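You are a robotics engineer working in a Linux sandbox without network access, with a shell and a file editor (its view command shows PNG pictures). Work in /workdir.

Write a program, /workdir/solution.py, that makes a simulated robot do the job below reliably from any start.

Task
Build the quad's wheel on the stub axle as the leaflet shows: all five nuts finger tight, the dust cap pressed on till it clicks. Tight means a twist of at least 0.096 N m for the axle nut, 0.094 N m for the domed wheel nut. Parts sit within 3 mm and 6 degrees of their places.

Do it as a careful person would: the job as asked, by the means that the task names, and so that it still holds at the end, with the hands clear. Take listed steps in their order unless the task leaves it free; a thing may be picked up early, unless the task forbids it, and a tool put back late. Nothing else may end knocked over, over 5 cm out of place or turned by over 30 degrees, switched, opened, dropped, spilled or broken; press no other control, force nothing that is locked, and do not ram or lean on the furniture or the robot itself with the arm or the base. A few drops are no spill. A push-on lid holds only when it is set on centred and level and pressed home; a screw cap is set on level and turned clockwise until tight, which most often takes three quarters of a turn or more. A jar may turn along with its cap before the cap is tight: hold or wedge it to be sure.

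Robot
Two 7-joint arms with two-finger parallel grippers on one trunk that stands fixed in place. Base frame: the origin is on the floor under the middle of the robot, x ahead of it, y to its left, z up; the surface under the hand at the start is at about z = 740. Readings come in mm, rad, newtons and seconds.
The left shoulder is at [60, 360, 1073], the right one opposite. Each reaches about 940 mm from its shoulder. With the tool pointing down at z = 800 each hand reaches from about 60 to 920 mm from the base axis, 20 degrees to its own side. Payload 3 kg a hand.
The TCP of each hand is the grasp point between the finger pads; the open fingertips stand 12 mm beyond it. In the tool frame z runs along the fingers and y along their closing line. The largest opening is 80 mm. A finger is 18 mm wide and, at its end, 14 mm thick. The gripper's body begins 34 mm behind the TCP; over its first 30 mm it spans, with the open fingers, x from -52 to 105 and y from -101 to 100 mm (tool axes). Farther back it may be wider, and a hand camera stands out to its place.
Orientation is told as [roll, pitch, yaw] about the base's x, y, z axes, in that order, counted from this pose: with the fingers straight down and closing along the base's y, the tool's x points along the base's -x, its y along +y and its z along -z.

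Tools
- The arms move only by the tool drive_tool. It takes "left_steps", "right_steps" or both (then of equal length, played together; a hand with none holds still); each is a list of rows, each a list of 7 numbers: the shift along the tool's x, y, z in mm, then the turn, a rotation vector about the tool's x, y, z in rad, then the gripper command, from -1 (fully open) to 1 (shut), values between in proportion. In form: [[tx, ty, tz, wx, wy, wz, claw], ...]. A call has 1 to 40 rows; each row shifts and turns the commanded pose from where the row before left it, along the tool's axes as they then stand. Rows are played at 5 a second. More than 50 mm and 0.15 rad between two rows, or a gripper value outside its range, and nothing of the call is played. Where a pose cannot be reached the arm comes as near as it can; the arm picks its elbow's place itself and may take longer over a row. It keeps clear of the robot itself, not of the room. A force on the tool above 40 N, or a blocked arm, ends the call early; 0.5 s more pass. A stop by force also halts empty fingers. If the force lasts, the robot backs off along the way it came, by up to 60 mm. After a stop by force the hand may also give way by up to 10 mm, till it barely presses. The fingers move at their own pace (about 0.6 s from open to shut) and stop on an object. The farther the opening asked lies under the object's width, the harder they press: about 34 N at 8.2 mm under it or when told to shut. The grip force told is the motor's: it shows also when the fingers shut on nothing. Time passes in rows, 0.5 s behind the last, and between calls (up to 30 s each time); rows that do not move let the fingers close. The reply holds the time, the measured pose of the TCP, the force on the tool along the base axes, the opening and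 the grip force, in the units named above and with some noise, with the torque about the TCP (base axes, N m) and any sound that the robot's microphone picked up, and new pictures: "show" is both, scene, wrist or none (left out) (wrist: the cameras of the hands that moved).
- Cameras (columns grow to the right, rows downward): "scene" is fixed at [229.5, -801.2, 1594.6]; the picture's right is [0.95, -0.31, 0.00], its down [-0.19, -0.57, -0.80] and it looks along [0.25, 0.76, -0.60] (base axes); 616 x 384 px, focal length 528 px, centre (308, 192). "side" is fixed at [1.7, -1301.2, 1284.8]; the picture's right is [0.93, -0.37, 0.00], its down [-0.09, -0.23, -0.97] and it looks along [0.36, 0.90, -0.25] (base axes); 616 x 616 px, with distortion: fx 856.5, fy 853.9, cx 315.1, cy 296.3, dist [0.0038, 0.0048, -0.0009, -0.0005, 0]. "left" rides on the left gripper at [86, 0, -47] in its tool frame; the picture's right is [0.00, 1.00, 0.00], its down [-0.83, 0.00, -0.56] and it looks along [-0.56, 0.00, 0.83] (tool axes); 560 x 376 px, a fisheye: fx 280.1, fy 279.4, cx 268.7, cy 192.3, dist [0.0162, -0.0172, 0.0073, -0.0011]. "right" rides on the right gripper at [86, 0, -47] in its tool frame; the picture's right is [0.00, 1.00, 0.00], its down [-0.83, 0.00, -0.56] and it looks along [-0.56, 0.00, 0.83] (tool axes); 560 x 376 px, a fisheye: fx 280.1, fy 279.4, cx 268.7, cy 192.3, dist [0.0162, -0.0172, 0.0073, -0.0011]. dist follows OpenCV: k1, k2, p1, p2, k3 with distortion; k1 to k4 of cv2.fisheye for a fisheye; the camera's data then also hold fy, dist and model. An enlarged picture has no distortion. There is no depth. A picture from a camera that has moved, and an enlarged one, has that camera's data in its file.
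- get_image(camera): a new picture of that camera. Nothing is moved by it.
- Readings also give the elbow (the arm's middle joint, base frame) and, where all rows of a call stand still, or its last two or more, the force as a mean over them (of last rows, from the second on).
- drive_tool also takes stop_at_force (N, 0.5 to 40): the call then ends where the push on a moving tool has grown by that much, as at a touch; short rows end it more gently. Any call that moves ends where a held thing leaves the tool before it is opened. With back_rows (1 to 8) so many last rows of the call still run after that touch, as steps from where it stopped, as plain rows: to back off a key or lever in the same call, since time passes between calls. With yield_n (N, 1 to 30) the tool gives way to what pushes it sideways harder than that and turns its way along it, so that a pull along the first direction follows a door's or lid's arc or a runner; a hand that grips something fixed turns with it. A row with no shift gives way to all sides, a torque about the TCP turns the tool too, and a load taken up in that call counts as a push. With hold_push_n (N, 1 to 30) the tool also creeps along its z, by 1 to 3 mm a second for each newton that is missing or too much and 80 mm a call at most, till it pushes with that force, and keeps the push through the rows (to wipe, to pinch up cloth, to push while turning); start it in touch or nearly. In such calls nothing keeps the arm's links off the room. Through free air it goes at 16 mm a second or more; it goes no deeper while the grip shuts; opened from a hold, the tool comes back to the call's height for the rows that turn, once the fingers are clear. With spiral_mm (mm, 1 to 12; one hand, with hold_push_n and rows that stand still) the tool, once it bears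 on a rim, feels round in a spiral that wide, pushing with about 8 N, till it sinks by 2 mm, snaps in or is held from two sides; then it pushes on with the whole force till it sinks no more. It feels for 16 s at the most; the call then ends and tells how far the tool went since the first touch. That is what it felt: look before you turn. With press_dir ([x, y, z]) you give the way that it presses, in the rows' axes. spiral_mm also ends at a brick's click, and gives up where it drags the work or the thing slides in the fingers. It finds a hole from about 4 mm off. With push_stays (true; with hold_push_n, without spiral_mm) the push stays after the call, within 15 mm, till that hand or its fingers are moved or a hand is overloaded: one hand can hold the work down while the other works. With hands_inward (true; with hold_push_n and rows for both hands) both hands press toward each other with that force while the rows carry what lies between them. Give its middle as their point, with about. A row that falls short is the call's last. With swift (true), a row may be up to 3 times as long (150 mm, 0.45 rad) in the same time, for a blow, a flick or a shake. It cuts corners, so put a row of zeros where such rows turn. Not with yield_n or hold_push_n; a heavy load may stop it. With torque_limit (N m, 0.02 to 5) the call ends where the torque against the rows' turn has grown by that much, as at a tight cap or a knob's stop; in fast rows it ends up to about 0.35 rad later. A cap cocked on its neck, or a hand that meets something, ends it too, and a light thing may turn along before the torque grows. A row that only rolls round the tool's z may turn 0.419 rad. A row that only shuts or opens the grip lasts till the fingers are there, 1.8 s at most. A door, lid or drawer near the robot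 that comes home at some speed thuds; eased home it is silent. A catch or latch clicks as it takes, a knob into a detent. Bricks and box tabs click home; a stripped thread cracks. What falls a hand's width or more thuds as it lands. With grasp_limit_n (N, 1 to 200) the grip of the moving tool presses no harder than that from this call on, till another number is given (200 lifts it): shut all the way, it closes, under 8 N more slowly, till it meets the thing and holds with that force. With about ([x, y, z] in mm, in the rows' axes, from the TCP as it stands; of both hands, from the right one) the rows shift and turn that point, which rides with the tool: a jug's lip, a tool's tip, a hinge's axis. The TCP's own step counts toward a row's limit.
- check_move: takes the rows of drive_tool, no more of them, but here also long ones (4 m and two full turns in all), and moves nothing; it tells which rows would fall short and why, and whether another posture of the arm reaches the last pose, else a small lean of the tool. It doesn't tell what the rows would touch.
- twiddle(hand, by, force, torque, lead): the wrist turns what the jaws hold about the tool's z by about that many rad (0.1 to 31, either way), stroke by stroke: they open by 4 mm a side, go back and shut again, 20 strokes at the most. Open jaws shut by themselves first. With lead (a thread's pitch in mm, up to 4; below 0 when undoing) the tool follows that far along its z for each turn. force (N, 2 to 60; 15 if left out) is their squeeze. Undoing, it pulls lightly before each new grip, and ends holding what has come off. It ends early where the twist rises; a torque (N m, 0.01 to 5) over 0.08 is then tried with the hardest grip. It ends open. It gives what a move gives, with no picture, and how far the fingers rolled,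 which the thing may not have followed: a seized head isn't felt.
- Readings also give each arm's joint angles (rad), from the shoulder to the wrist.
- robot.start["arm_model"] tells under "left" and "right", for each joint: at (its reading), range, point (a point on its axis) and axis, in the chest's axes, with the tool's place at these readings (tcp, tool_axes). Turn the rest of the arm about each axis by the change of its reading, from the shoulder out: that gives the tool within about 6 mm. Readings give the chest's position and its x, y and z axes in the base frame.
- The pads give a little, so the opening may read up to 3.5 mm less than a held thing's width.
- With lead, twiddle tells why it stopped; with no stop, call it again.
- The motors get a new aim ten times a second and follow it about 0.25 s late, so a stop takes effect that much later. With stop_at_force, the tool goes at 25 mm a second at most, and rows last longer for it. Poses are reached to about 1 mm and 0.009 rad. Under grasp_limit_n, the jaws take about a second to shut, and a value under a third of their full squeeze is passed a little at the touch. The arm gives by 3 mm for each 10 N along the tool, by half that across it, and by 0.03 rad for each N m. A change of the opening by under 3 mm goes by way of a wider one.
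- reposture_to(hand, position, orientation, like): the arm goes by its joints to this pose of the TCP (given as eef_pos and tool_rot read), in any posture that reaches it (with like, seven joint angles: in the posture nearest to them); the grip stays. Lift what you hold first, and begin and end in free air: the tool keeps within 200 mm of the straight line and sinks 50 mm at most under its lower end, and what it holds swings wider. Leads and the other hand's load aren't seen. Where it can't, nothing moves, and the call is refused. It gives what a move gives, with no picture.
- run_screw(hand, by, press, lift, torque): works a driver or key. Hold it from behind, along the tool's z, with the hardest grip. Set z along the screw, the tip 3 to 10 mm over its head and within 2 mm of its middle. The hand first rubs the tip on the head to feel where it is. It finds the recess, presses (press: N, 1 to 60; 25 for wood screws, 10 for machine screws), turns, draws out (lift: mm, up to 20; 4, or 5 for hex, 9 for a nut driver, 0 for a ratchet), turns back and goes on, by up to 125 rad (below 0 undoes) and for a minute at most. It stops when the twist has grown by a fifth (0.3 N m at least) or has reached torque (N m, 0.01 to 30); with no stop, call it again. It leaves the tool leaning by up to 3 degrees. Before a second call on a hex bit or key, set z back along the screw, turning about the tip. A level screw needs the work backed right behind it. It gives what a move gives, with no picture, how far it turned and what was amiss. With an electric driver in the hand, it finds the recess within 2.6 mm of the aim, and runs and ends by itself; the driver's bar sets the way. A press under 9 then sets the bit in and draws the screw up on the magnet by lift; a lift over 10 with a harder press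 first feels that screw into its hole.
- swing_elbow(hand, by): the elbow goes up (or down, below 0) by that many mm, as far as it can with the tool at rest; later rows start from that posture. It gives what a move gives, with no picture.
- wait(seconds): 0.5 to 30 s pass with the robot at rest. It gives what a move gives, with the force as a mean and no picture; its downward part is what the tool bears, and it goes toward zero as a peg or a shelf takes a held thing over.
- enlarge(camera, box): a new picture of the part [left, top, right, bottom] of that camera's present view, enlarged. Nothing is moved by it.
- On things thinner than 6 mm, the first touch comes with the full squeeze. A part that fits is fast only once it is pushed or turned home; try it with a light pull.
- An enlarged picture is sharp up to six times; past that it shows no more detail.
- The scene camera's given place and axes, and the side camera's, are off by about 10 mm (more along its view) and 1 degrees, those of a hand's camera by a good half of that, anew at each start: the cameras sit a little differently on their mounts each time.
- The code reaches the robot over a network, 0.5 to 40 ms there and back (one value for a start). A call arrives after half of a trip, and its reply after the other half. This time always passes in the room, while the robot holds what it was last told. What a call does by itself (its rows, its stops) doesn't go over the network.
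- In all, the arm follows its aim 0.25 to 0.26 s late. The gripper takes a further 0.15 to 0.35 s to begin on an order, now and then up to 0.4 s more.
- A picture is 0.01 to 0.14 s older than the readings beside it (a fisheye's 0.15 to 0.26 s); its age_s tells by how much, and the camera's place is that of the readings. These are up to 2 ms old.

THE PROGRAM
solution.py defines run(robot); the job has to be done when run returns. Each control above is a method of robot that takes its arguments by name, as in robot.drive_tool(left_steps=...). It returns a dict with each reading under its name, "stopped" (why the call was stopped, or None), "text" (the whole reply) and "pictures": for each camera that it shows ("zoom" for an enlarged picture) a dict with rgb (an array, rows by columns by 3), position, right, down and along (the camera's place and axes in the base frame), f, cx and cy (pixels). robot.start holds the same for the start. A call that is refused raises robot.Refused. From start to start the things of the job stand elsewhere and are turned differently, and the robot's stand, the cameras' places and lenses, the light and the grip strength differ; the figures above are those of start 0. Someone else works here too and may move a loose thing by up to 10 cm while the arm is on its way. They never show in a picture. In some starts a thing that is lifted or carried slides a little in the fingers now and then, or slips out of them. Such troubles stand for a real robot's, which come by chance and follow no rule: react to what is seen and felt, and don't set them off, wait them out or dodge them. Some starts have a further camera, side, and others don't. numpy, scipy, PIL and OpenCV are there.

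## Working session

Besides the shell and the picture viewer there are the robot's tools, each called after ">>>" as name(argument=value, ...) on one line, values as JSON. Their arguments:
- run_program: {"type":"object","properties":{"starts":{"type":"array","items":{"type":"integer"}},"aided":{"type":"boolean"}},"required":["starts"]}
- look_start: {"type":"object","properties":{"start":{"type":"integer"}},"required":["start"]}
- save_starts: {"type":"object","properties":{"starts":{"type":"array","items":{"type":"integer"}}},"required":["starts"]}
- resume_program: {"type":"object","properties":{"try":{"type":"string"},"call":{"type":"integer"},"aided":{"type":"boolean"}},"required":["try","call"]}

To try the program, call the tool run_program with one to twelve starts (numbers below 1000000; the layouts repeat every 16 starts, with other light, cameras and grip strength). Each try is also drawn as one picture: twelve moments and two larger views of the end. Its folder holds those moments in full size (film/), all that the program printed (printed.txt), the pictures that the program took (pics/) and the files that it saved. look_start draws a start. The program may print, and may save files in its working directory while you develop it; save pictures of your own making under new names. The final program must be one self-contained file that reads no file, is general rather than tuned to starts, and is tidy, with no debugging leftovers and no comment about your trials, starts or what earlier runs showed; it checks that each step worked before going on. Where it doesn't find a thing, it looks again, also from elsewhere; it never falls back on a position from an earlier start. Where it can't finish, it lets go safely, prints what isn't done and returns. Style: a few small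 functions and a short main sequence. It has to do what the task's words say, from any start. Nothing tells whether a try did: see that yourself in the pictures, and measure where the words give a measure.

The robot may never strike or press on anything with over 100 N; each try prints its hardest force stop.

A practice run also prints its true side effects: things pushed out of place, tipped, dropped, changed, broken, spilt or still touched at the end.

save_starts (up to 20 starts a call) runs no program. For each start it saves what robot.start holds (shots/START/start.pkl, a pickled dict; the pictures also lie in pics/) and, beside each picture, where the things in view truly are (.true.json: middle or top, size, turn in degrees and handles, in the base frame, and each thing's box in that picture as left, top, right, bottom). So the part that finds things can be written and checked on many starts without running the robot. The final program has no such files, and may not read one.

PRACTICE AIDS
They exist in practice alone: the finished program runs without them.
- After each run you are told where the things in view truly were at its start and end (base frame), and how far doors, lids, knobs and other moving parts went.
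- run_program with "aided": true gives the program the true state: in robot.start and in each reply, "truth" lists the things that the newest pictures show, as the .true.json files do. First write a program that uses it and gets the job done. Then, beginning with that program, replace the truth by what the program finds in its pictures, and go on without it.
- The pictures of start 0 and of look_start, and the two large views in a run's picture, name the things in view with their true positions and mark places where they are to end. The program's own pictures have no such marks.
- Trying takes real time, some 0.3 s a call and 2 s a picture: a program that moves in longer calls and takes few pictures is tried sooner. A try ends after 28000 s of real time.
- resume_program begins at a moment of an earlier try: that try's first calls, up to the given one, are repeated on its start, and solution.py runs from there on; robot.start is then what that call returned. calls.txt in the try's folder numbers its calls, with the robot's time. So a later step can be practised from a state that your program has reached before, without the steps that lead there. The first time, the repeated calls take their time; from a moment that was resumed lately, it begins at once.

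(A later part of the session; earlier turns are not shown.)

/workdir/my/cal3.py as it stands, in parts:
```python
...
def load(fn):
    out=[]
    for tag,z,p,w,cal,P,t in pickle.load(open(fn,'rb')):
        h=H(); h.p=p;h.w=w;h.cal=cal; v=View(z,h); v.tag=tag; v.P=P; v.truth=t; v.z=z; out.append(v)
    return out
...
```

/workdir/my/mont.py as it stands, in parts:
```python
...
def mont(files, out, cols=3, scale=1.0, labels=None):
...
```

```bash
cd /workdir && python3 - <<'E'
import glob,pickle,re,numpy as np
for f in sorted(glob.glob('runs/*/calls.pkl')):
    try: C=pickle.load(open(f,'rb'))
    except Exception as e: continue
    prev=''
    for i,c in enumerate(C):
        m=re.search(r'stops so far: \d+, the hardest at \d+ N',c[-1]) if isinstance(c[-1],str) else None
        s=m.group(0) if m else prev
        if s!=prev and i>0:
            r=c[3]; print(f.split('/')[1],i,r.get('t'),c[2],c[0],str(c[1])[:110],np.round(r['left_eef_pos']),r['left_width'],c[-1][:130])
        prev=s
E
echo; awk 'NR>1 && NR<600{ if($4=="enlarge"){ if(l!="enlarge") printf "\n%s@%s: ",$1,$2 } else printf "%s%.1f ", ($4=="reposture_to"?"R":""), $2-p} {p=$2;l=$4}' runs/044_start106/calls.txt | awk 'NF>4'
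```

```text
023_start13 17 49.3 cal drive_tool {'left_steps': (11, [355.18, 177.02, -173.02, -0.0, -0.01, -0.25, 11.0])} [ 417.  380. 1057.] 3.6 the left forearm leant on something, up to 62 N | hardest press of base, trunk or arm so far: 33 N | stops so far: 1, the hardest 
023_start13 18 51.1 cal drive_tool {'left_steps': (6, [57.86, 38.09, -33.38, -0.01, 0.0, -0.05, 6.0])} [ 414.  381. 1058.] 0.0 the left forearm leant on something, up to 48 N | hardest press of base, trunk or arm so far: 47 N | stops so far: 2, the hardest 
023_start8 15 43.3 cal drive_tool {'left_steps': (12, [391.99, 138.22, -174.97, -0.0, 0.0, -0.17, 12.0])} [ 438.  381. 1052.] 12.2 the left forearm leant on something, up to 58 N | stops so far: 1, the hardest at 40 N | stopped in row 11 (left hand): the force 
023_start8 16 45.0 cal drive_tool {'left_steps': (8, [78.51, 37.14, -37.59, -0.0, 0.0, -0.04, 8.0])} [ 435.  381. 1052.] 0.1 the left forearm leant on something, up to 60 N | hardest press of base, trunk or arm so far: 57 N | stops so far: 2, the hardest 
024_start12 95 185.8 tile reposture_to {'hand': 'left', 'position': [492.35959104705466, 585.9967038712675, 962.6326201775488], 'orientation': [5.551 [494. 572. 958.] 79.8 stops so far: 1, the hardest at 44 N | stopped (left hand): the force on the tool passed its limit at 44 N (the readings are from 
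025_start1 764 1211.3 held domed nut drive_tool {'left_steps': (2, [-1.46, 1.5, 0.38, -0.0, -0.0, -0.01, 1.02])} [502. 248. 840.] 39.1 stops so far: 1, the hardest at 41 N | stopped in row 2 (left hand): the force on the tool passed its limit at 41 N (the readings 
025_start1 1715 2348.9 wheel domed nut drive_tool {'left_steps': (2, [0.0, 0.0, 0.0, 0.0, 0.0, 0.0, 1.5])} [521. 217. 840.] 13.1 stops so far: 2, the hardest at 41 N | stopped in row 1 (left hand): the force on the tool passed its limit at 40 N (the readings 
025_start3 1937 2653.7 held domed nut drive_tool {'left_steps': (7, [0.0, 0.0, 0.0, 0.0, 0.0, -2.6, 3.59])} [692. 217. 840.] 19.1 stops so far: 1, the hardest at 52 N | stopped in row 7 (left hand): the force on the tool passed its limit at 52 N (the readings 
025_start3 1938 2655.2 held domed nut drive_tool {'left_steps': (7, [-5.99, -6.93, -0.67, 0.03, -0.01, -0.79, 3.59])} [683. 216. 840.] 19.0 stops so far: 2, the hardest at 52 N | stopped in row 5 (left hand): the force on the tool passed its limit at 51 N (the readings 
025_start3 1939 2656.4 held domed nut drive_tool {'left_steps': (5, [-6.02, -13.77, -1.01, 0.05, -0.0, -0.38, 2.56])} [680. 214. 840.] 19.0 stops so far: 3, the hardest at 52 N | stopped in row 4 (left hand): the force on the tool passed its limit at 49 N (the readings 
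025_start3 1940 2657.5 held domed nut drive_tool {'left_steps': (3, [-6.08, -16.74, -1.07, 0.06, -0.0, -0.18, 1.54])} [678. 214. 840.] 19.2 stops so far: 4, the hardest at 52 N | stopped in row 3 (left hand): the force on the tool passed its limit at 46 N (the readings 
025_start3 1941 2658.5 held domed nut drive_tool {'left_steps': (3, [-5.48, -18.07, -1.2, 0.06, -0.0, -0.1, 1.54])} [678. 212. 840.] 18.8 stops so far: 5, the hardest at 52 N | stopped in row 3 (left hand): the force on the tool passed its limit at 48 N (the readings 
025_start3 1942 2659.4 held domed nut drive_tool {'left_steps': (2, [-5.84, -18.42, -1.38, 0.06, -0.0, -0.05, 1.02])} [678. 212. 840.] 18.0 stops so far: 6, the hardest at 52 N | stopped in row 2 (left hand): the force on the tool passed its limit at 51 N (the readings 
025_start3 1943 2660.4 held domed nut drive_tool {'left_steps': (2, [-5.47, -18.28, -1.61, 0.06, -0.0, -0.02, 1.02])} [678. 213. 840.] 18.3 stops so far: 7, the hardest at 52 N | stopped in row 2 (left hand): the force on the tool passed its limit at 46 N (the readings 
025_start3 1944 2661.3 held domed nut drive_tool {'left_steps': (2, [-5.24, -18.13, -1.37, 0.05, -0.01, -0.03, 1.02])} [678. 213. 840.] 18.3 stops so far: 8, the hardest at 52 N | stopped in row 2 (left hand): the force on the tool passed its limit at 50 N (the readings 
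025_start3 1945 2662.3 held domed nut drive_tool {'left_steps': (2, [-5.05, -18.31, -1.42, 0.05, -0.01, -0.02, 1.02])} [678. 212. 840.] 18.6 stops so far: 9, the hardest at 52 N | stopped in row 2 (left hand): the force on the tool passed its limit at 45 N (the readings 
028_start23 496 844.5 held domed nut drive_tool {'left_steps': (2, [0.0, 0.0, 0.0, 0.0, 0.0, 0.05, 2.0])} [721. 244. 840.] 12.2 stops so far: 1, the hardest at 40 N | stopped in row 2 (left hand): the force on the tool passed its limit at 40 N (the readings 
030_start59 471 828.9 wheel lower rim half drive_tool {'left_steps': (4, [-0.46, 0.39, 14.76, -0.0, -0.0, 0.0, 4.0]), 'stop_at_force': 5} [738. 245. 837.] 1.3 stops so far: 1, the hardest at 40 N | stopped in row 4 (left hand): the force on the tool passed its limit at 40 N (the readings 
036_start5 64 137.9 hover wheel hub drive_tool {'left_steps': (9, [0.0, 0.0, 0.0, 0.09, 0.75, 0.23, 9.0])} [537. 531. 916.] 40.5 stops so far: 1, the hardest at 40 N | stopped in row 3 (left hand): the force on the tool passed its limit at 40 N (the readings 
036_start5 65 138.9 hover wheel hub drive_tool {'left_steps': (8, [-0.73, 1.51, -0.54, 0.09, 0.68, 0.21, 8.0])} [538. 529. 916.] 40.5 stops so far: 2, the hardest at 40 N | stopped in row 3 (left hand): the force on the tool passed its limit at 40 N (the readings 
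040_start107 25 744.1  drive_tool {'left_steps': (2, [0.64, 0.93, 1.75, -0.01, 0.0, 0.0, 0.7])} [740. 245. 836.] 25.6 stops so far: 1, the hardest at 41 N | stopped in row 2 (left hand): the force on the tool passed its limit at 41 N (the readings 
040_start107 31 749.7  drive_tool {'left_steps': (2, [0.0, 0.0, 0.0, 0.0, 0.0, 0.0, 1.44])} [739. 245. 835.] 20.6 stops so far: 2, the hardest at 41 N | stopped in row 1 (left hand): the force on the tool passed its limit at 40 N (the readings 
040_start107 49 769.4  drive_tool {'left_steps': (2, [-0.2, -0.08, 2.08, 0.0, -0.0, -0.0, 0.7])} [739. 247. 836.] 26.2 stops so far: 3, the hardest at 42 N | stopped in row 2 (left hand): the force on the tool passed its limit at 42 N (the readings 
040_start107 75 796.7  drive_tool {'left_steps': (2, [-0.08, -0.11, 2.01, 0.0, -0.0, 0.0, 0.7])} [739. 246. 836.] 30.6 stops so far: 4, the hardest at 42 N | stopped in row 2 (left hand): the force on the tool passed its limit at 42 N (the readings 
040_start107 98 818.2  drive_tool {'left_steps': (2, [-0.52, 0.59, 3.25, -0.01, 0.0, -0.0, 1.44])} [737. 246. 836.] 8.5 stops so far: 5, the hardest at 45 N | stopped in row 2 (left hand): the force on the tool passed its limit at 45 N (the readings 
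040_start107 110 830.6  drive_tool {'left_steps': (2, [0.58, 0.41, 1.95, -0.0, -0.0, 0.0, 0.7])} [740. 246. 836.] 27.0 stops so far: 6, the hardest at 45 N | stopped in row 2 (left hand): the force on the tool passed its limit at 40 N (the readings 
040_start107 121 842.2  drive_tool {'left_steps': (2, [0.83, -0.4, 1.76, -0.01, 0.0, 0.0, 1.44])} [738. 245. 831.] 12.0 stops so far: 7, the hardest at 45 N | stopped in row 2 (left hand): the force on the tool passed its limit at 40 N (the readings 
040_start107 140 866.0  drive_tool {'left_steps': (2, [0.71, -0.19, 2.08, 0.0, 0.0, -0.0, 1.44])} [737. 244. 831.] 10.8 stops so far: 8, the hardest at 45 N | stopped in row 2 (left hand): the force on the tool passed its limit at 40 N (the readings 
040_start107 159 891.9  drive_tool {'left_steps': (2, [0.17, -0.09, 3.9, 0.0, 0.0, -0.01, 1.44])} [738. 246. 836.] 11.0 stops so far: 9, the hardest at 45 N | stopped in row 2 (left hand): the force on the tool passed its limit at 40 N (the readings 
040_start107 164 896.5  drive_tool {'left_steps': (2, [0.46, 0.28, 2.14, 0.0, 0.01, 0.0, 1.44])} [739. 245. 831.] 10.8 stops so far: 10, the hardest at 45 N | stopped in row 2 (left hand): the force on the tool passed its limit at 40 N (the readings
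040_start107 208 949.7  drive_tool {'left_steps': (2, [0.71, 0.33, 2.54, -0.0, -0.0, 0.0, 1.44])} [737. 246. 831.] 11.0 stops so far: 11, the hardest at 45 N | stopped in row 2 (left hand): the force on the tool passed its limit at 40 N (the readings
040_start107 286 1053.7  drive_tool {'left_steps': (2, [0.18, 0.57, 1.95, 0.0, 0.01, 0.0, 1.44])} [739. 246. 831.] 10.8 stops so far: 12, the hardest at 45 N | stopped in row 2 (left hand): the force on the tool passed its limit at 40 N (the readings

31@33.8: 2.0 R4.8 1.5 3.4 1.2 R2.8 R4.0 0.9 
52@67.3: 1.0 R4.7 1.5 R2.4 R5.0 0.9 
87@105.7: R2.0 11.9 R1.8 1.3 2.1 
94@124.8: 1.2 0.8 1.4 1.3 0.9 1.4 0.9 1.3 1.4 1.2 
105@136.6: 1.1 1.5 3.6 1.5 0.7 1.4 0.7 3.2 1.3 1.5 1.5 
119@156.4: 0.8 1.4 R1.4 2.3 2.1 
125@164.4: 1.2 1.3 1.3 1.0 0.9 0.9 0.9 0.9 1.0 0.9 0.9 1.3 1.0 1.3 1.0 2.3 0.7 1.5 R2.0 R4.9 0.9 
185@234.3: 1.0 1.4 R1.5 2.3 1.9 
191@242.4: 1.2 1.3 1.3 0.9 1.0 0.9 0.9 0.9 1.0 0.9 0.9 1.8 1.0 1.3 3.1 1.1 
208@262.0: 1.1 1.1 3.5 3.6 1.1 1.5 1.6 
218@277.2: 0.8 1.3 R1.8 2.3 2.1 
224@285.6: 1.1 1.3 1.3 1.0 0.9 1.3 0.9 1.4 2.9 1.1 
235@298.8: 1.2 1.7 3.5 1.5 0.7 1.6 0.7 1.4 0.8 1.4 0.7 1.4 0.7 2.2 0.7 2.8 1.3 1.5 1.5 
257@327.9: 0.9 1.9 R1.4 2.1 2.0 
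263@336.2: 0.9 0.9 1.4 0.9 0.9 0.9 1.9 1.1 1.3 2.7 1.5 
275@350.6: 1.2 1.9 3.4 3.5 3.5 1.9 0.7 1.7 0.7 2.8 1.0 1.3 1.3 1.5 
292@378.8: 1.4 1.3 R2.4 1.4 2.1 
298@387.4: 1.2 1.3 1.3 0.9 1.0 1.3 0.9 1.3 1.3 2.0 
309@399.9: 1.1 2.2 3.7 0.9 0.9 1.0 1.0 1.0 0.9 0.9 0.9 1.4 1.3 1.5 
326@420.4: 1.0 1.4 R2.7 1.2 2.0 
332@428.7: 1.1 1.3 1.4 0.9 0.9 1.3 1.0 1.3 1.5 7.2 
343@446.6: 1.2 2.4 0.7 1.1 0.8 2.7 4.2 1.0 1.3 3.1 1.4 3.8 1.9 3.2 0.9 1.3 3.2 1.7 3.1 0.9 0.9 1.4 3.9 2.0 3.2 1.3 3.2 1.6 3.1 0.9 0.9 1.0 0.9 1.3 3.1 1.4 3.1 0.9 0.9 1.0 1.3 3.1 1.1 3.2 0.9 0.9 0.9 1.0 0.9 1.3 1.3 1.3 0.7 1.3 0.9 1.0 0.9 1.3 1.3 1.6 
406@550.4: 1.3 1.1 R1.8 1.8 1.9 
412@558.3: 1.1 0.8 1.3 0.9 5.7 1.0 1.3 1.9 1.9 
422@574.3: 1.1 3.5 3.3 1.0 0.9 3.1 0.8 3.0 1.6 
434@594.3: 2.0 0.7 R2.6 R1.5 4.1 2.1 
441@607.3: 1.2 1.3 1.3 0.9 5.8 0.9 1.3 1.9 1.2 1.7 1.5 2.2 1.6 1.1 1.4 1.5 R3.4 R2.5 2.1 1.9 
462@644.1: 0.7 0.7 1.4 1.3 0.9 0.9 1.0 1.3 0.9 1.3 2.6 1.3 
475@658.4: 1.1 3.4 3.5 3.3 3.3 1.9 1.3 1.5 
486@679.5: 1.0 1.3 R2.0 1.9 2.1 
492@687.8: 1.2 1.3 1.3 0.9 1.0 0.9 0.9 0.9 1.0 0.9 0.9 5.7 1.0 1.3 2.5 2.1 
509@711.6: 1.2 2.7 3.4 1.6 1.3 1.5 
518@725.1: 1.4 1.3 R2.8 1.9 2.1 
524@734.6: 1.2 0.7 1.3 0.9 1.0 0.9 0.9 0.9 1.4 0.9 1.3 1.1 1.5 0.7 1.7 R2.0 R4.9 0.9 
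581@802.0: 1.3 1.6 R1.7 2.0 2.1 
587@810.7: 1.2 0.7 1.3 1.0 0.9 0.9 0.9 1.4 0.9 1.3 2.5 4.2 
```

```bash
cd /workdir && cmp solution.py runs/044_start106/solution.py && cmp solution.py runs/042_start96/solution.py && echo same
```

```text
same
```

>>> run_program(starts=[111,118,119,121], aided=false)

```text
start 111: the program ran to its end; ended at 1479 s after 1047 calls; force stops 0; side effects: none; picture: runs/046_start111/film.png
truly, at the start (base frame, mm): brass collar middle [587.0, 379.0, 744.0], turned 67.0 degrees; distance tube middle [660.0, 260.0, 750.0], turned -22.0 degrees; wheel bearing middle [593.0, 209.0, 745.0], turned -93.0 degrees; wheel bearing middle [716.0, -17.0, 745.0], turned -136.0 degrees; wheel hub middle [815.0, -76.0, 766.0], turned -149.0 degrees; red rim half middle [843.0, 65.0, 751.0], turned -90.0 degrees; red rim half middle [700.0, 99.0, 751.0], turned -94.0 degrees; knobbly tyre middle [767.0, 440.0, 769.0], turned 77.0 degrees; axle nut middle [595.0, 56.0, 745.0], turned 119.0 degrees; domed wheel nut middle [563.0, 167.0, 754.0], turned 123.0 degrees; domed wheel nut middle [536.0, 98.0, 754.0], turned -96.0 degrees; domed wheel nut middle [877.0, 205.0, 754.0], turned -65.0 degrees; domed wheel nut middle [592.0, 0.0, 754.0], turned -107.0 degrees; black dust cap middle [636.0, -62.0, 753.0], turned 14.0 degrees; copper-wound armature middle [798.0, -187.0, 809.0], turned -90.0 degrees; brass brush holder middle [621.0, -162.0, 747.0], turned 5.0 degrees
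truly, at the end (base frame, mm): brass collar middle [738.0, 245.0, 764.0], turned 63.0 degrees; distance tube middle [738.0, 245.0, 788.0], turned -50.0 degrees; wheel bearing middle [738.0, 245.0, 803.0], turned -136.0 degrees; wheel bearing middle [738.0, 245.0, 773.0], turned -144.0 degrees; wheel hub middle [739.0, 245.0, 794.0], turned -166.0 degrees; red rim half middle [739.0, 245.0, 794.0], turned -76.0 degrees; red rim half middle [739.0, 244.0, 817.0], turned -166.0 degrees; knobbly tyre middle [739.0, 244.0, 805.0], turned 11.0 degrees; axle nut middle [738.0, 245.0, 814.0], turned -53.0 degrees; domed wheel nut middle [710.0, 262.0, 822.0], turned 150.0 degrees; domed wheel nut middle [756.0, 273.0, 822.0], turned -27.0 degrees; domed wheel nut middle [722.0, 217.0, 822.0], turned 32.0 degrees; domed wheel nut middle [767.0, 228.0, 822.0], turned 19.0 degrees; black dust cap middle [739.0, 245.0, 821.0], turned 83.0 degrees; motor bearing middle [558.0, -397.0, 745.0], turned -90.0 degrees; motor bearing middle [558.0, -332.0, 745.0], turned -90.0 degrees
Trying again: the wheel bearing slipped out of the fingers.
Trying again: the domed nut has slid in the fingers.

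start 118: the program ran to its end; ended at 1270 s after 866 calls; force stops 0; side effects: none; picture: runs/046_start118/film.png
truly, at the start (base frame, mm): 
truly, at the end (base frame, mm): brass collar middle [738.0, 296.0, 764.0], turned 90.0 degrees; distance tube middle [738.0, 295.0, 788.0], turned -61.0 degrees; wheel bearing middle [738.0, 295.0, 803.0], turned -12.0 degrees; wheel bearing middle [738.0, 295.0, 773.0], turned -89.0 degrees; wheel hub middle [738.0, 295.0, 794.0], turned 108.0 degrees; red rim half middle [739.0, 295.0, 794.0], turned -72.0 degrees; red rim half middle [739.0, 295.0, 817.0], turned -72.0 degrees; knobbly tyre middle [738.0, 294.0, 805.0], turned 112.0 degrees; axle nut middle [738.0, 295.0, 813.0], turned 70.0 degrees; domed wheel nut middle [709.0, 310.0, 822.0], turned 38.0 degrees; domed wheel nut middle [768.0, 280.0, 822.0], turned 134.0 degrees; domed wheel nut middle [724.0, 265.0, 822.0], turned 158.0 degrees; domed wheel nut middle [753.0, 324.0, 822.0], turned -138.0 degrees; black dust cap middle [738.0, 295.0, 821.0], turned -61.0 degrees; motor bearing middle [558.0, -347.0, 745.0], turned -90.0 degrees; black spacer middle [558.0, -472.0, 744.0], turned -90.0 degrees

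start 119: the program ran to its end; ended at 1342 s after 948 calls; force stops 0; side effects: none; picture: runs/046_start119/film.png
truly, at the start (base frame, mm): brass collar middle [498.0, 347.0, 744.0], turned 54.0 degrees; distance tube middle [557.0, 470.0, 750.0], turned -35.0 degrees; wheel bearing middle [569.0, 323.0, 745.0], turned 112.0 degrees; wheel bearing middle [500.0, 164.0, 745.0], turned -173.0 degrees; wheel hub middle [688.0, -77.0, 766.0], turned -91.0 degrees; red rim half middle [786.0, 77.0, 751.0], turned -93.0 degrees; red rim half middle [618.0, 90.0, 751.0], turned -101.0 degrees; knobbly tyre middle [727.0, 445.0, 769.0], turned 89.0 degrees; axle nut middle [782.0, 173.0, 745.0], turned -2.0 degrees; domed wheel nut middle [600.0, -99.0, 754.0], turned -138.0 degrees; domed wheel nut middle [519.0, 66.0, 754.0], turned -176.0 degrees; domed wheel nut middle [790.0, 217.0, 754.0], turned -29.0 degrees; domed wheel nut middle [845.0, -123.0, 754.0], turned -115.0 degrees; black dust cap middle [595.0, -47.0, 753.0], turned 112.0 degrees; brass brush holder middle [511.0, -162.0, 747.0], turned -10.0 degrees; brass brush holder middle [511.0, -217.0, 747.0], turned 10.0 degrees
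truly, at the end (base frame, mm): brass collar middle [688.0, 245.0, 764.0], turned 31.0 degrees; distance tube middle [688.0, 245.0, 788.0], turned -94.0 degrees; wheel bearing middle [688.0, 245.0, 803.0], turned 45.0 degrees; wheel bearing middle [688.0, 245.0, 773.0], turned 164.0 degrees; wheel hub middle [689.0, 245.0, 794.0], turned -75.0 degrees; red rim half middle [688.0, 245.0, 794.0], turned -75.0 degrees; red rim half middle [689.0, 243.0, 817.0], turned -165.0 degrees; knobbly tyre middle [689.0, 244.0, 805.0], turned 24.0 degrees; axle nut middle [688.0, 245.0, 813.0], turned -173.0 degrees; domed wheel nut middle [705.0, 273.0, 822.0], turned -28.0 degrees; domed wheel nut middle [717.0, 228.0, 822.0], turned -107.0 degrees; domed wheel nut middle [660.0, 261.0, 822.0], turned 84.0 degrees; domed wheel nut middle [672.0, 216.0, 822.0], turned 35.0 degrees; black dust cap middle [689.0, 244.0, 821.0], turned -177.0 degrees; motor bearing middle [508.0, -397.0, 745.0], turned -90.0 degrees; motor bearing middle [508.0, -332.0, 745.0], turned -90.0 degrees

start 121: the program ran to its end; ended at 1416 s after 935 calls; force stops 0; side effects: none; picture: runs/046_start121/film.png
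truly, at the start (base frame, mm): 
truly, at the end (base frame, mm): brass collar middle [738.0, 245.0, 764.0], turned 162.0 degrees; distance tube middle [738.0, 245.0, 788.0], turned 64.0 degrees; wheel bearing middle [738.0, 245.0, 803.0], turned -39.0 degrees; wheel bearing middle [738.0, 245.0, 773.0], turned -142.0 degrees; wheel hub middle [739.0, 245.0, 794.0], turned -70.0 degrees; red rim half middle [739.0, 245.0, 794.0], turned -70.0 degrees; red rim half middle [739.0, 246.0, 817.0], turned -160.0 degrees; knobbly tyre middle [739.0, 245.0, 805.0], turned -152.0 degrees; axle nut middle [738.0, 245.0, 813.0], turned -53.0 degrees; domed wheel nut middle [724.0, 215.0, 822.0], turned -90.0 degrees; domed wheel nut middle [768.0, 231.0, 822.0], turned 83.0 degrees; domed wheel nut middle [709.0, 259.0, 822.0], turned -27.0 degrees; domed wheel nut middle [753.0, 275.0, 822.0], turned -147.0 degrees; black dust cap middle [739.0, 245.0, 821.0], turned -18.0 degrees; motor bearing middle [558.0, -397.0, 745.0], turned -90.0 degrees; motor bearing middle [558.0, -332.0, 745.0], turned -90.0 degrees
```

```bash
cd /workdir && for r in runs/04[2346]_start*; do cmp solution.py $r/solution.py; done; echo compared; grep -n -i "NOTES\[\|NOTES\.\|say(\|TAG\[\|DBG\|truth\|open(\|pickle\|# dev" solution.py; cat runs/04[2346]_start*/printed.txt | sed 's/Trying again: the //' | sed -E 's/.*(slipped out|has slid|no longer|not on its seat|missed).*/\1/' | sort | uniq -c; grep -l "slipped out" runs/04[2346]_start*/printed.txt | wc -l; python3 - <<'E'
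import sys,glob,cv2
sys.path.insert(0,'my'); from mont import mont
rs=sorted(glob.glob('runs/04[2346]_start*'))
ims=[cv2.resize(cv2.imread(max(glob.glob(r+'/pics/*_zoom.png'),key=lambda f:int(f.split('/')[-1].split('_')[0]))),(300,300),interpolation=cv2.INTER_AREA) for r in rs]
mont(ims,'my/m.png',4,1,[r.split('start')[1] for r in rs])
E
```

```text
compared
      5 has slid
      1 missed
      5 no longer
      1 not on its seat
      9 slipped out
5
```

View /workdir/my/m.png

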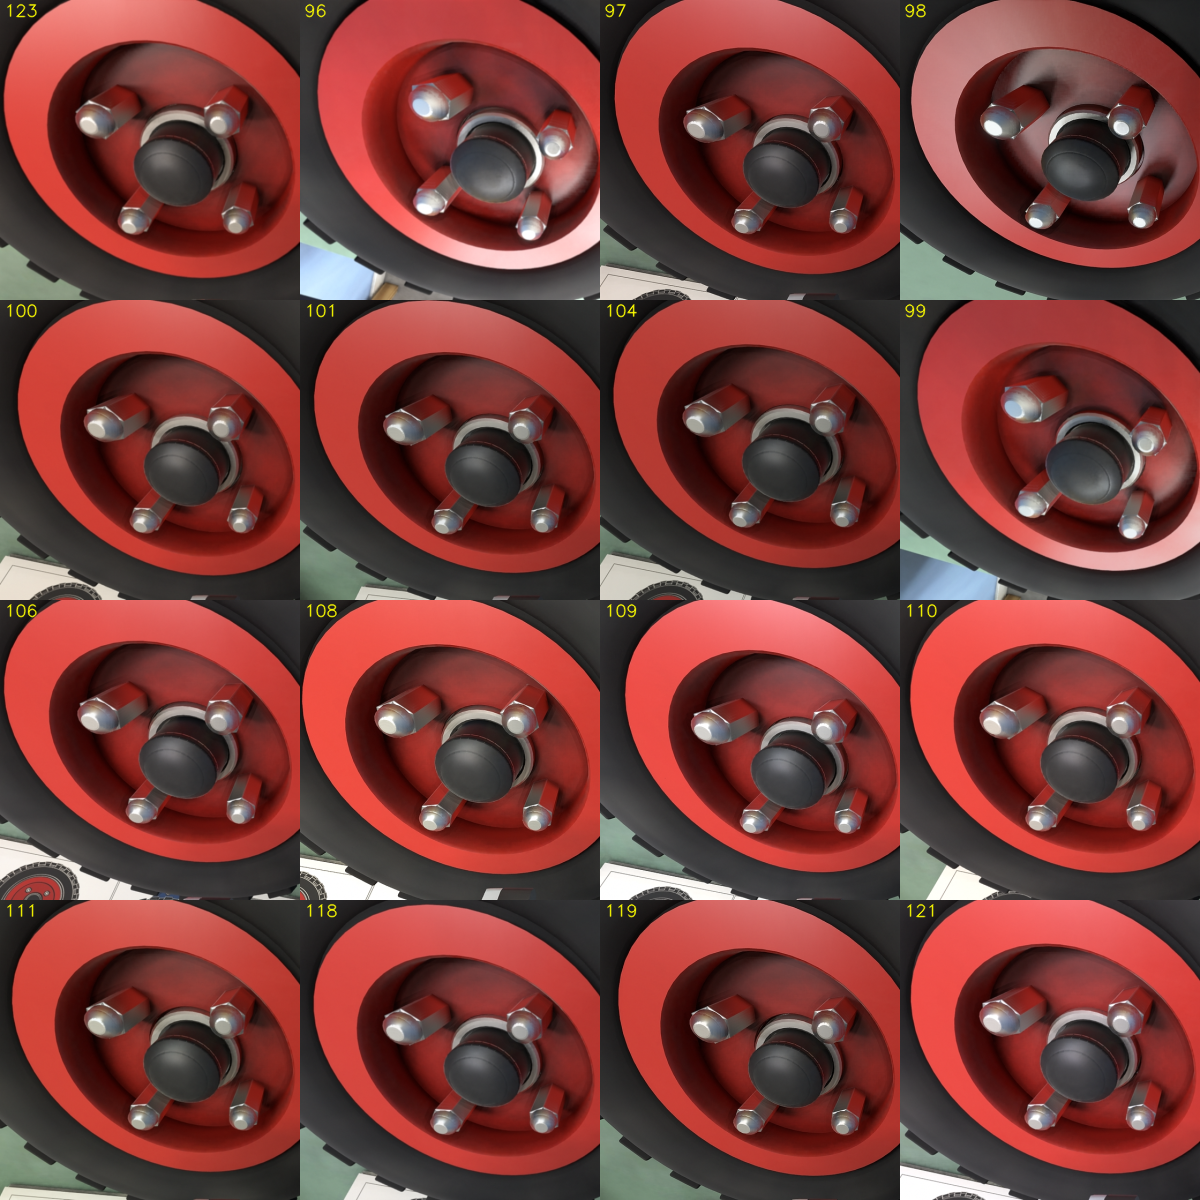

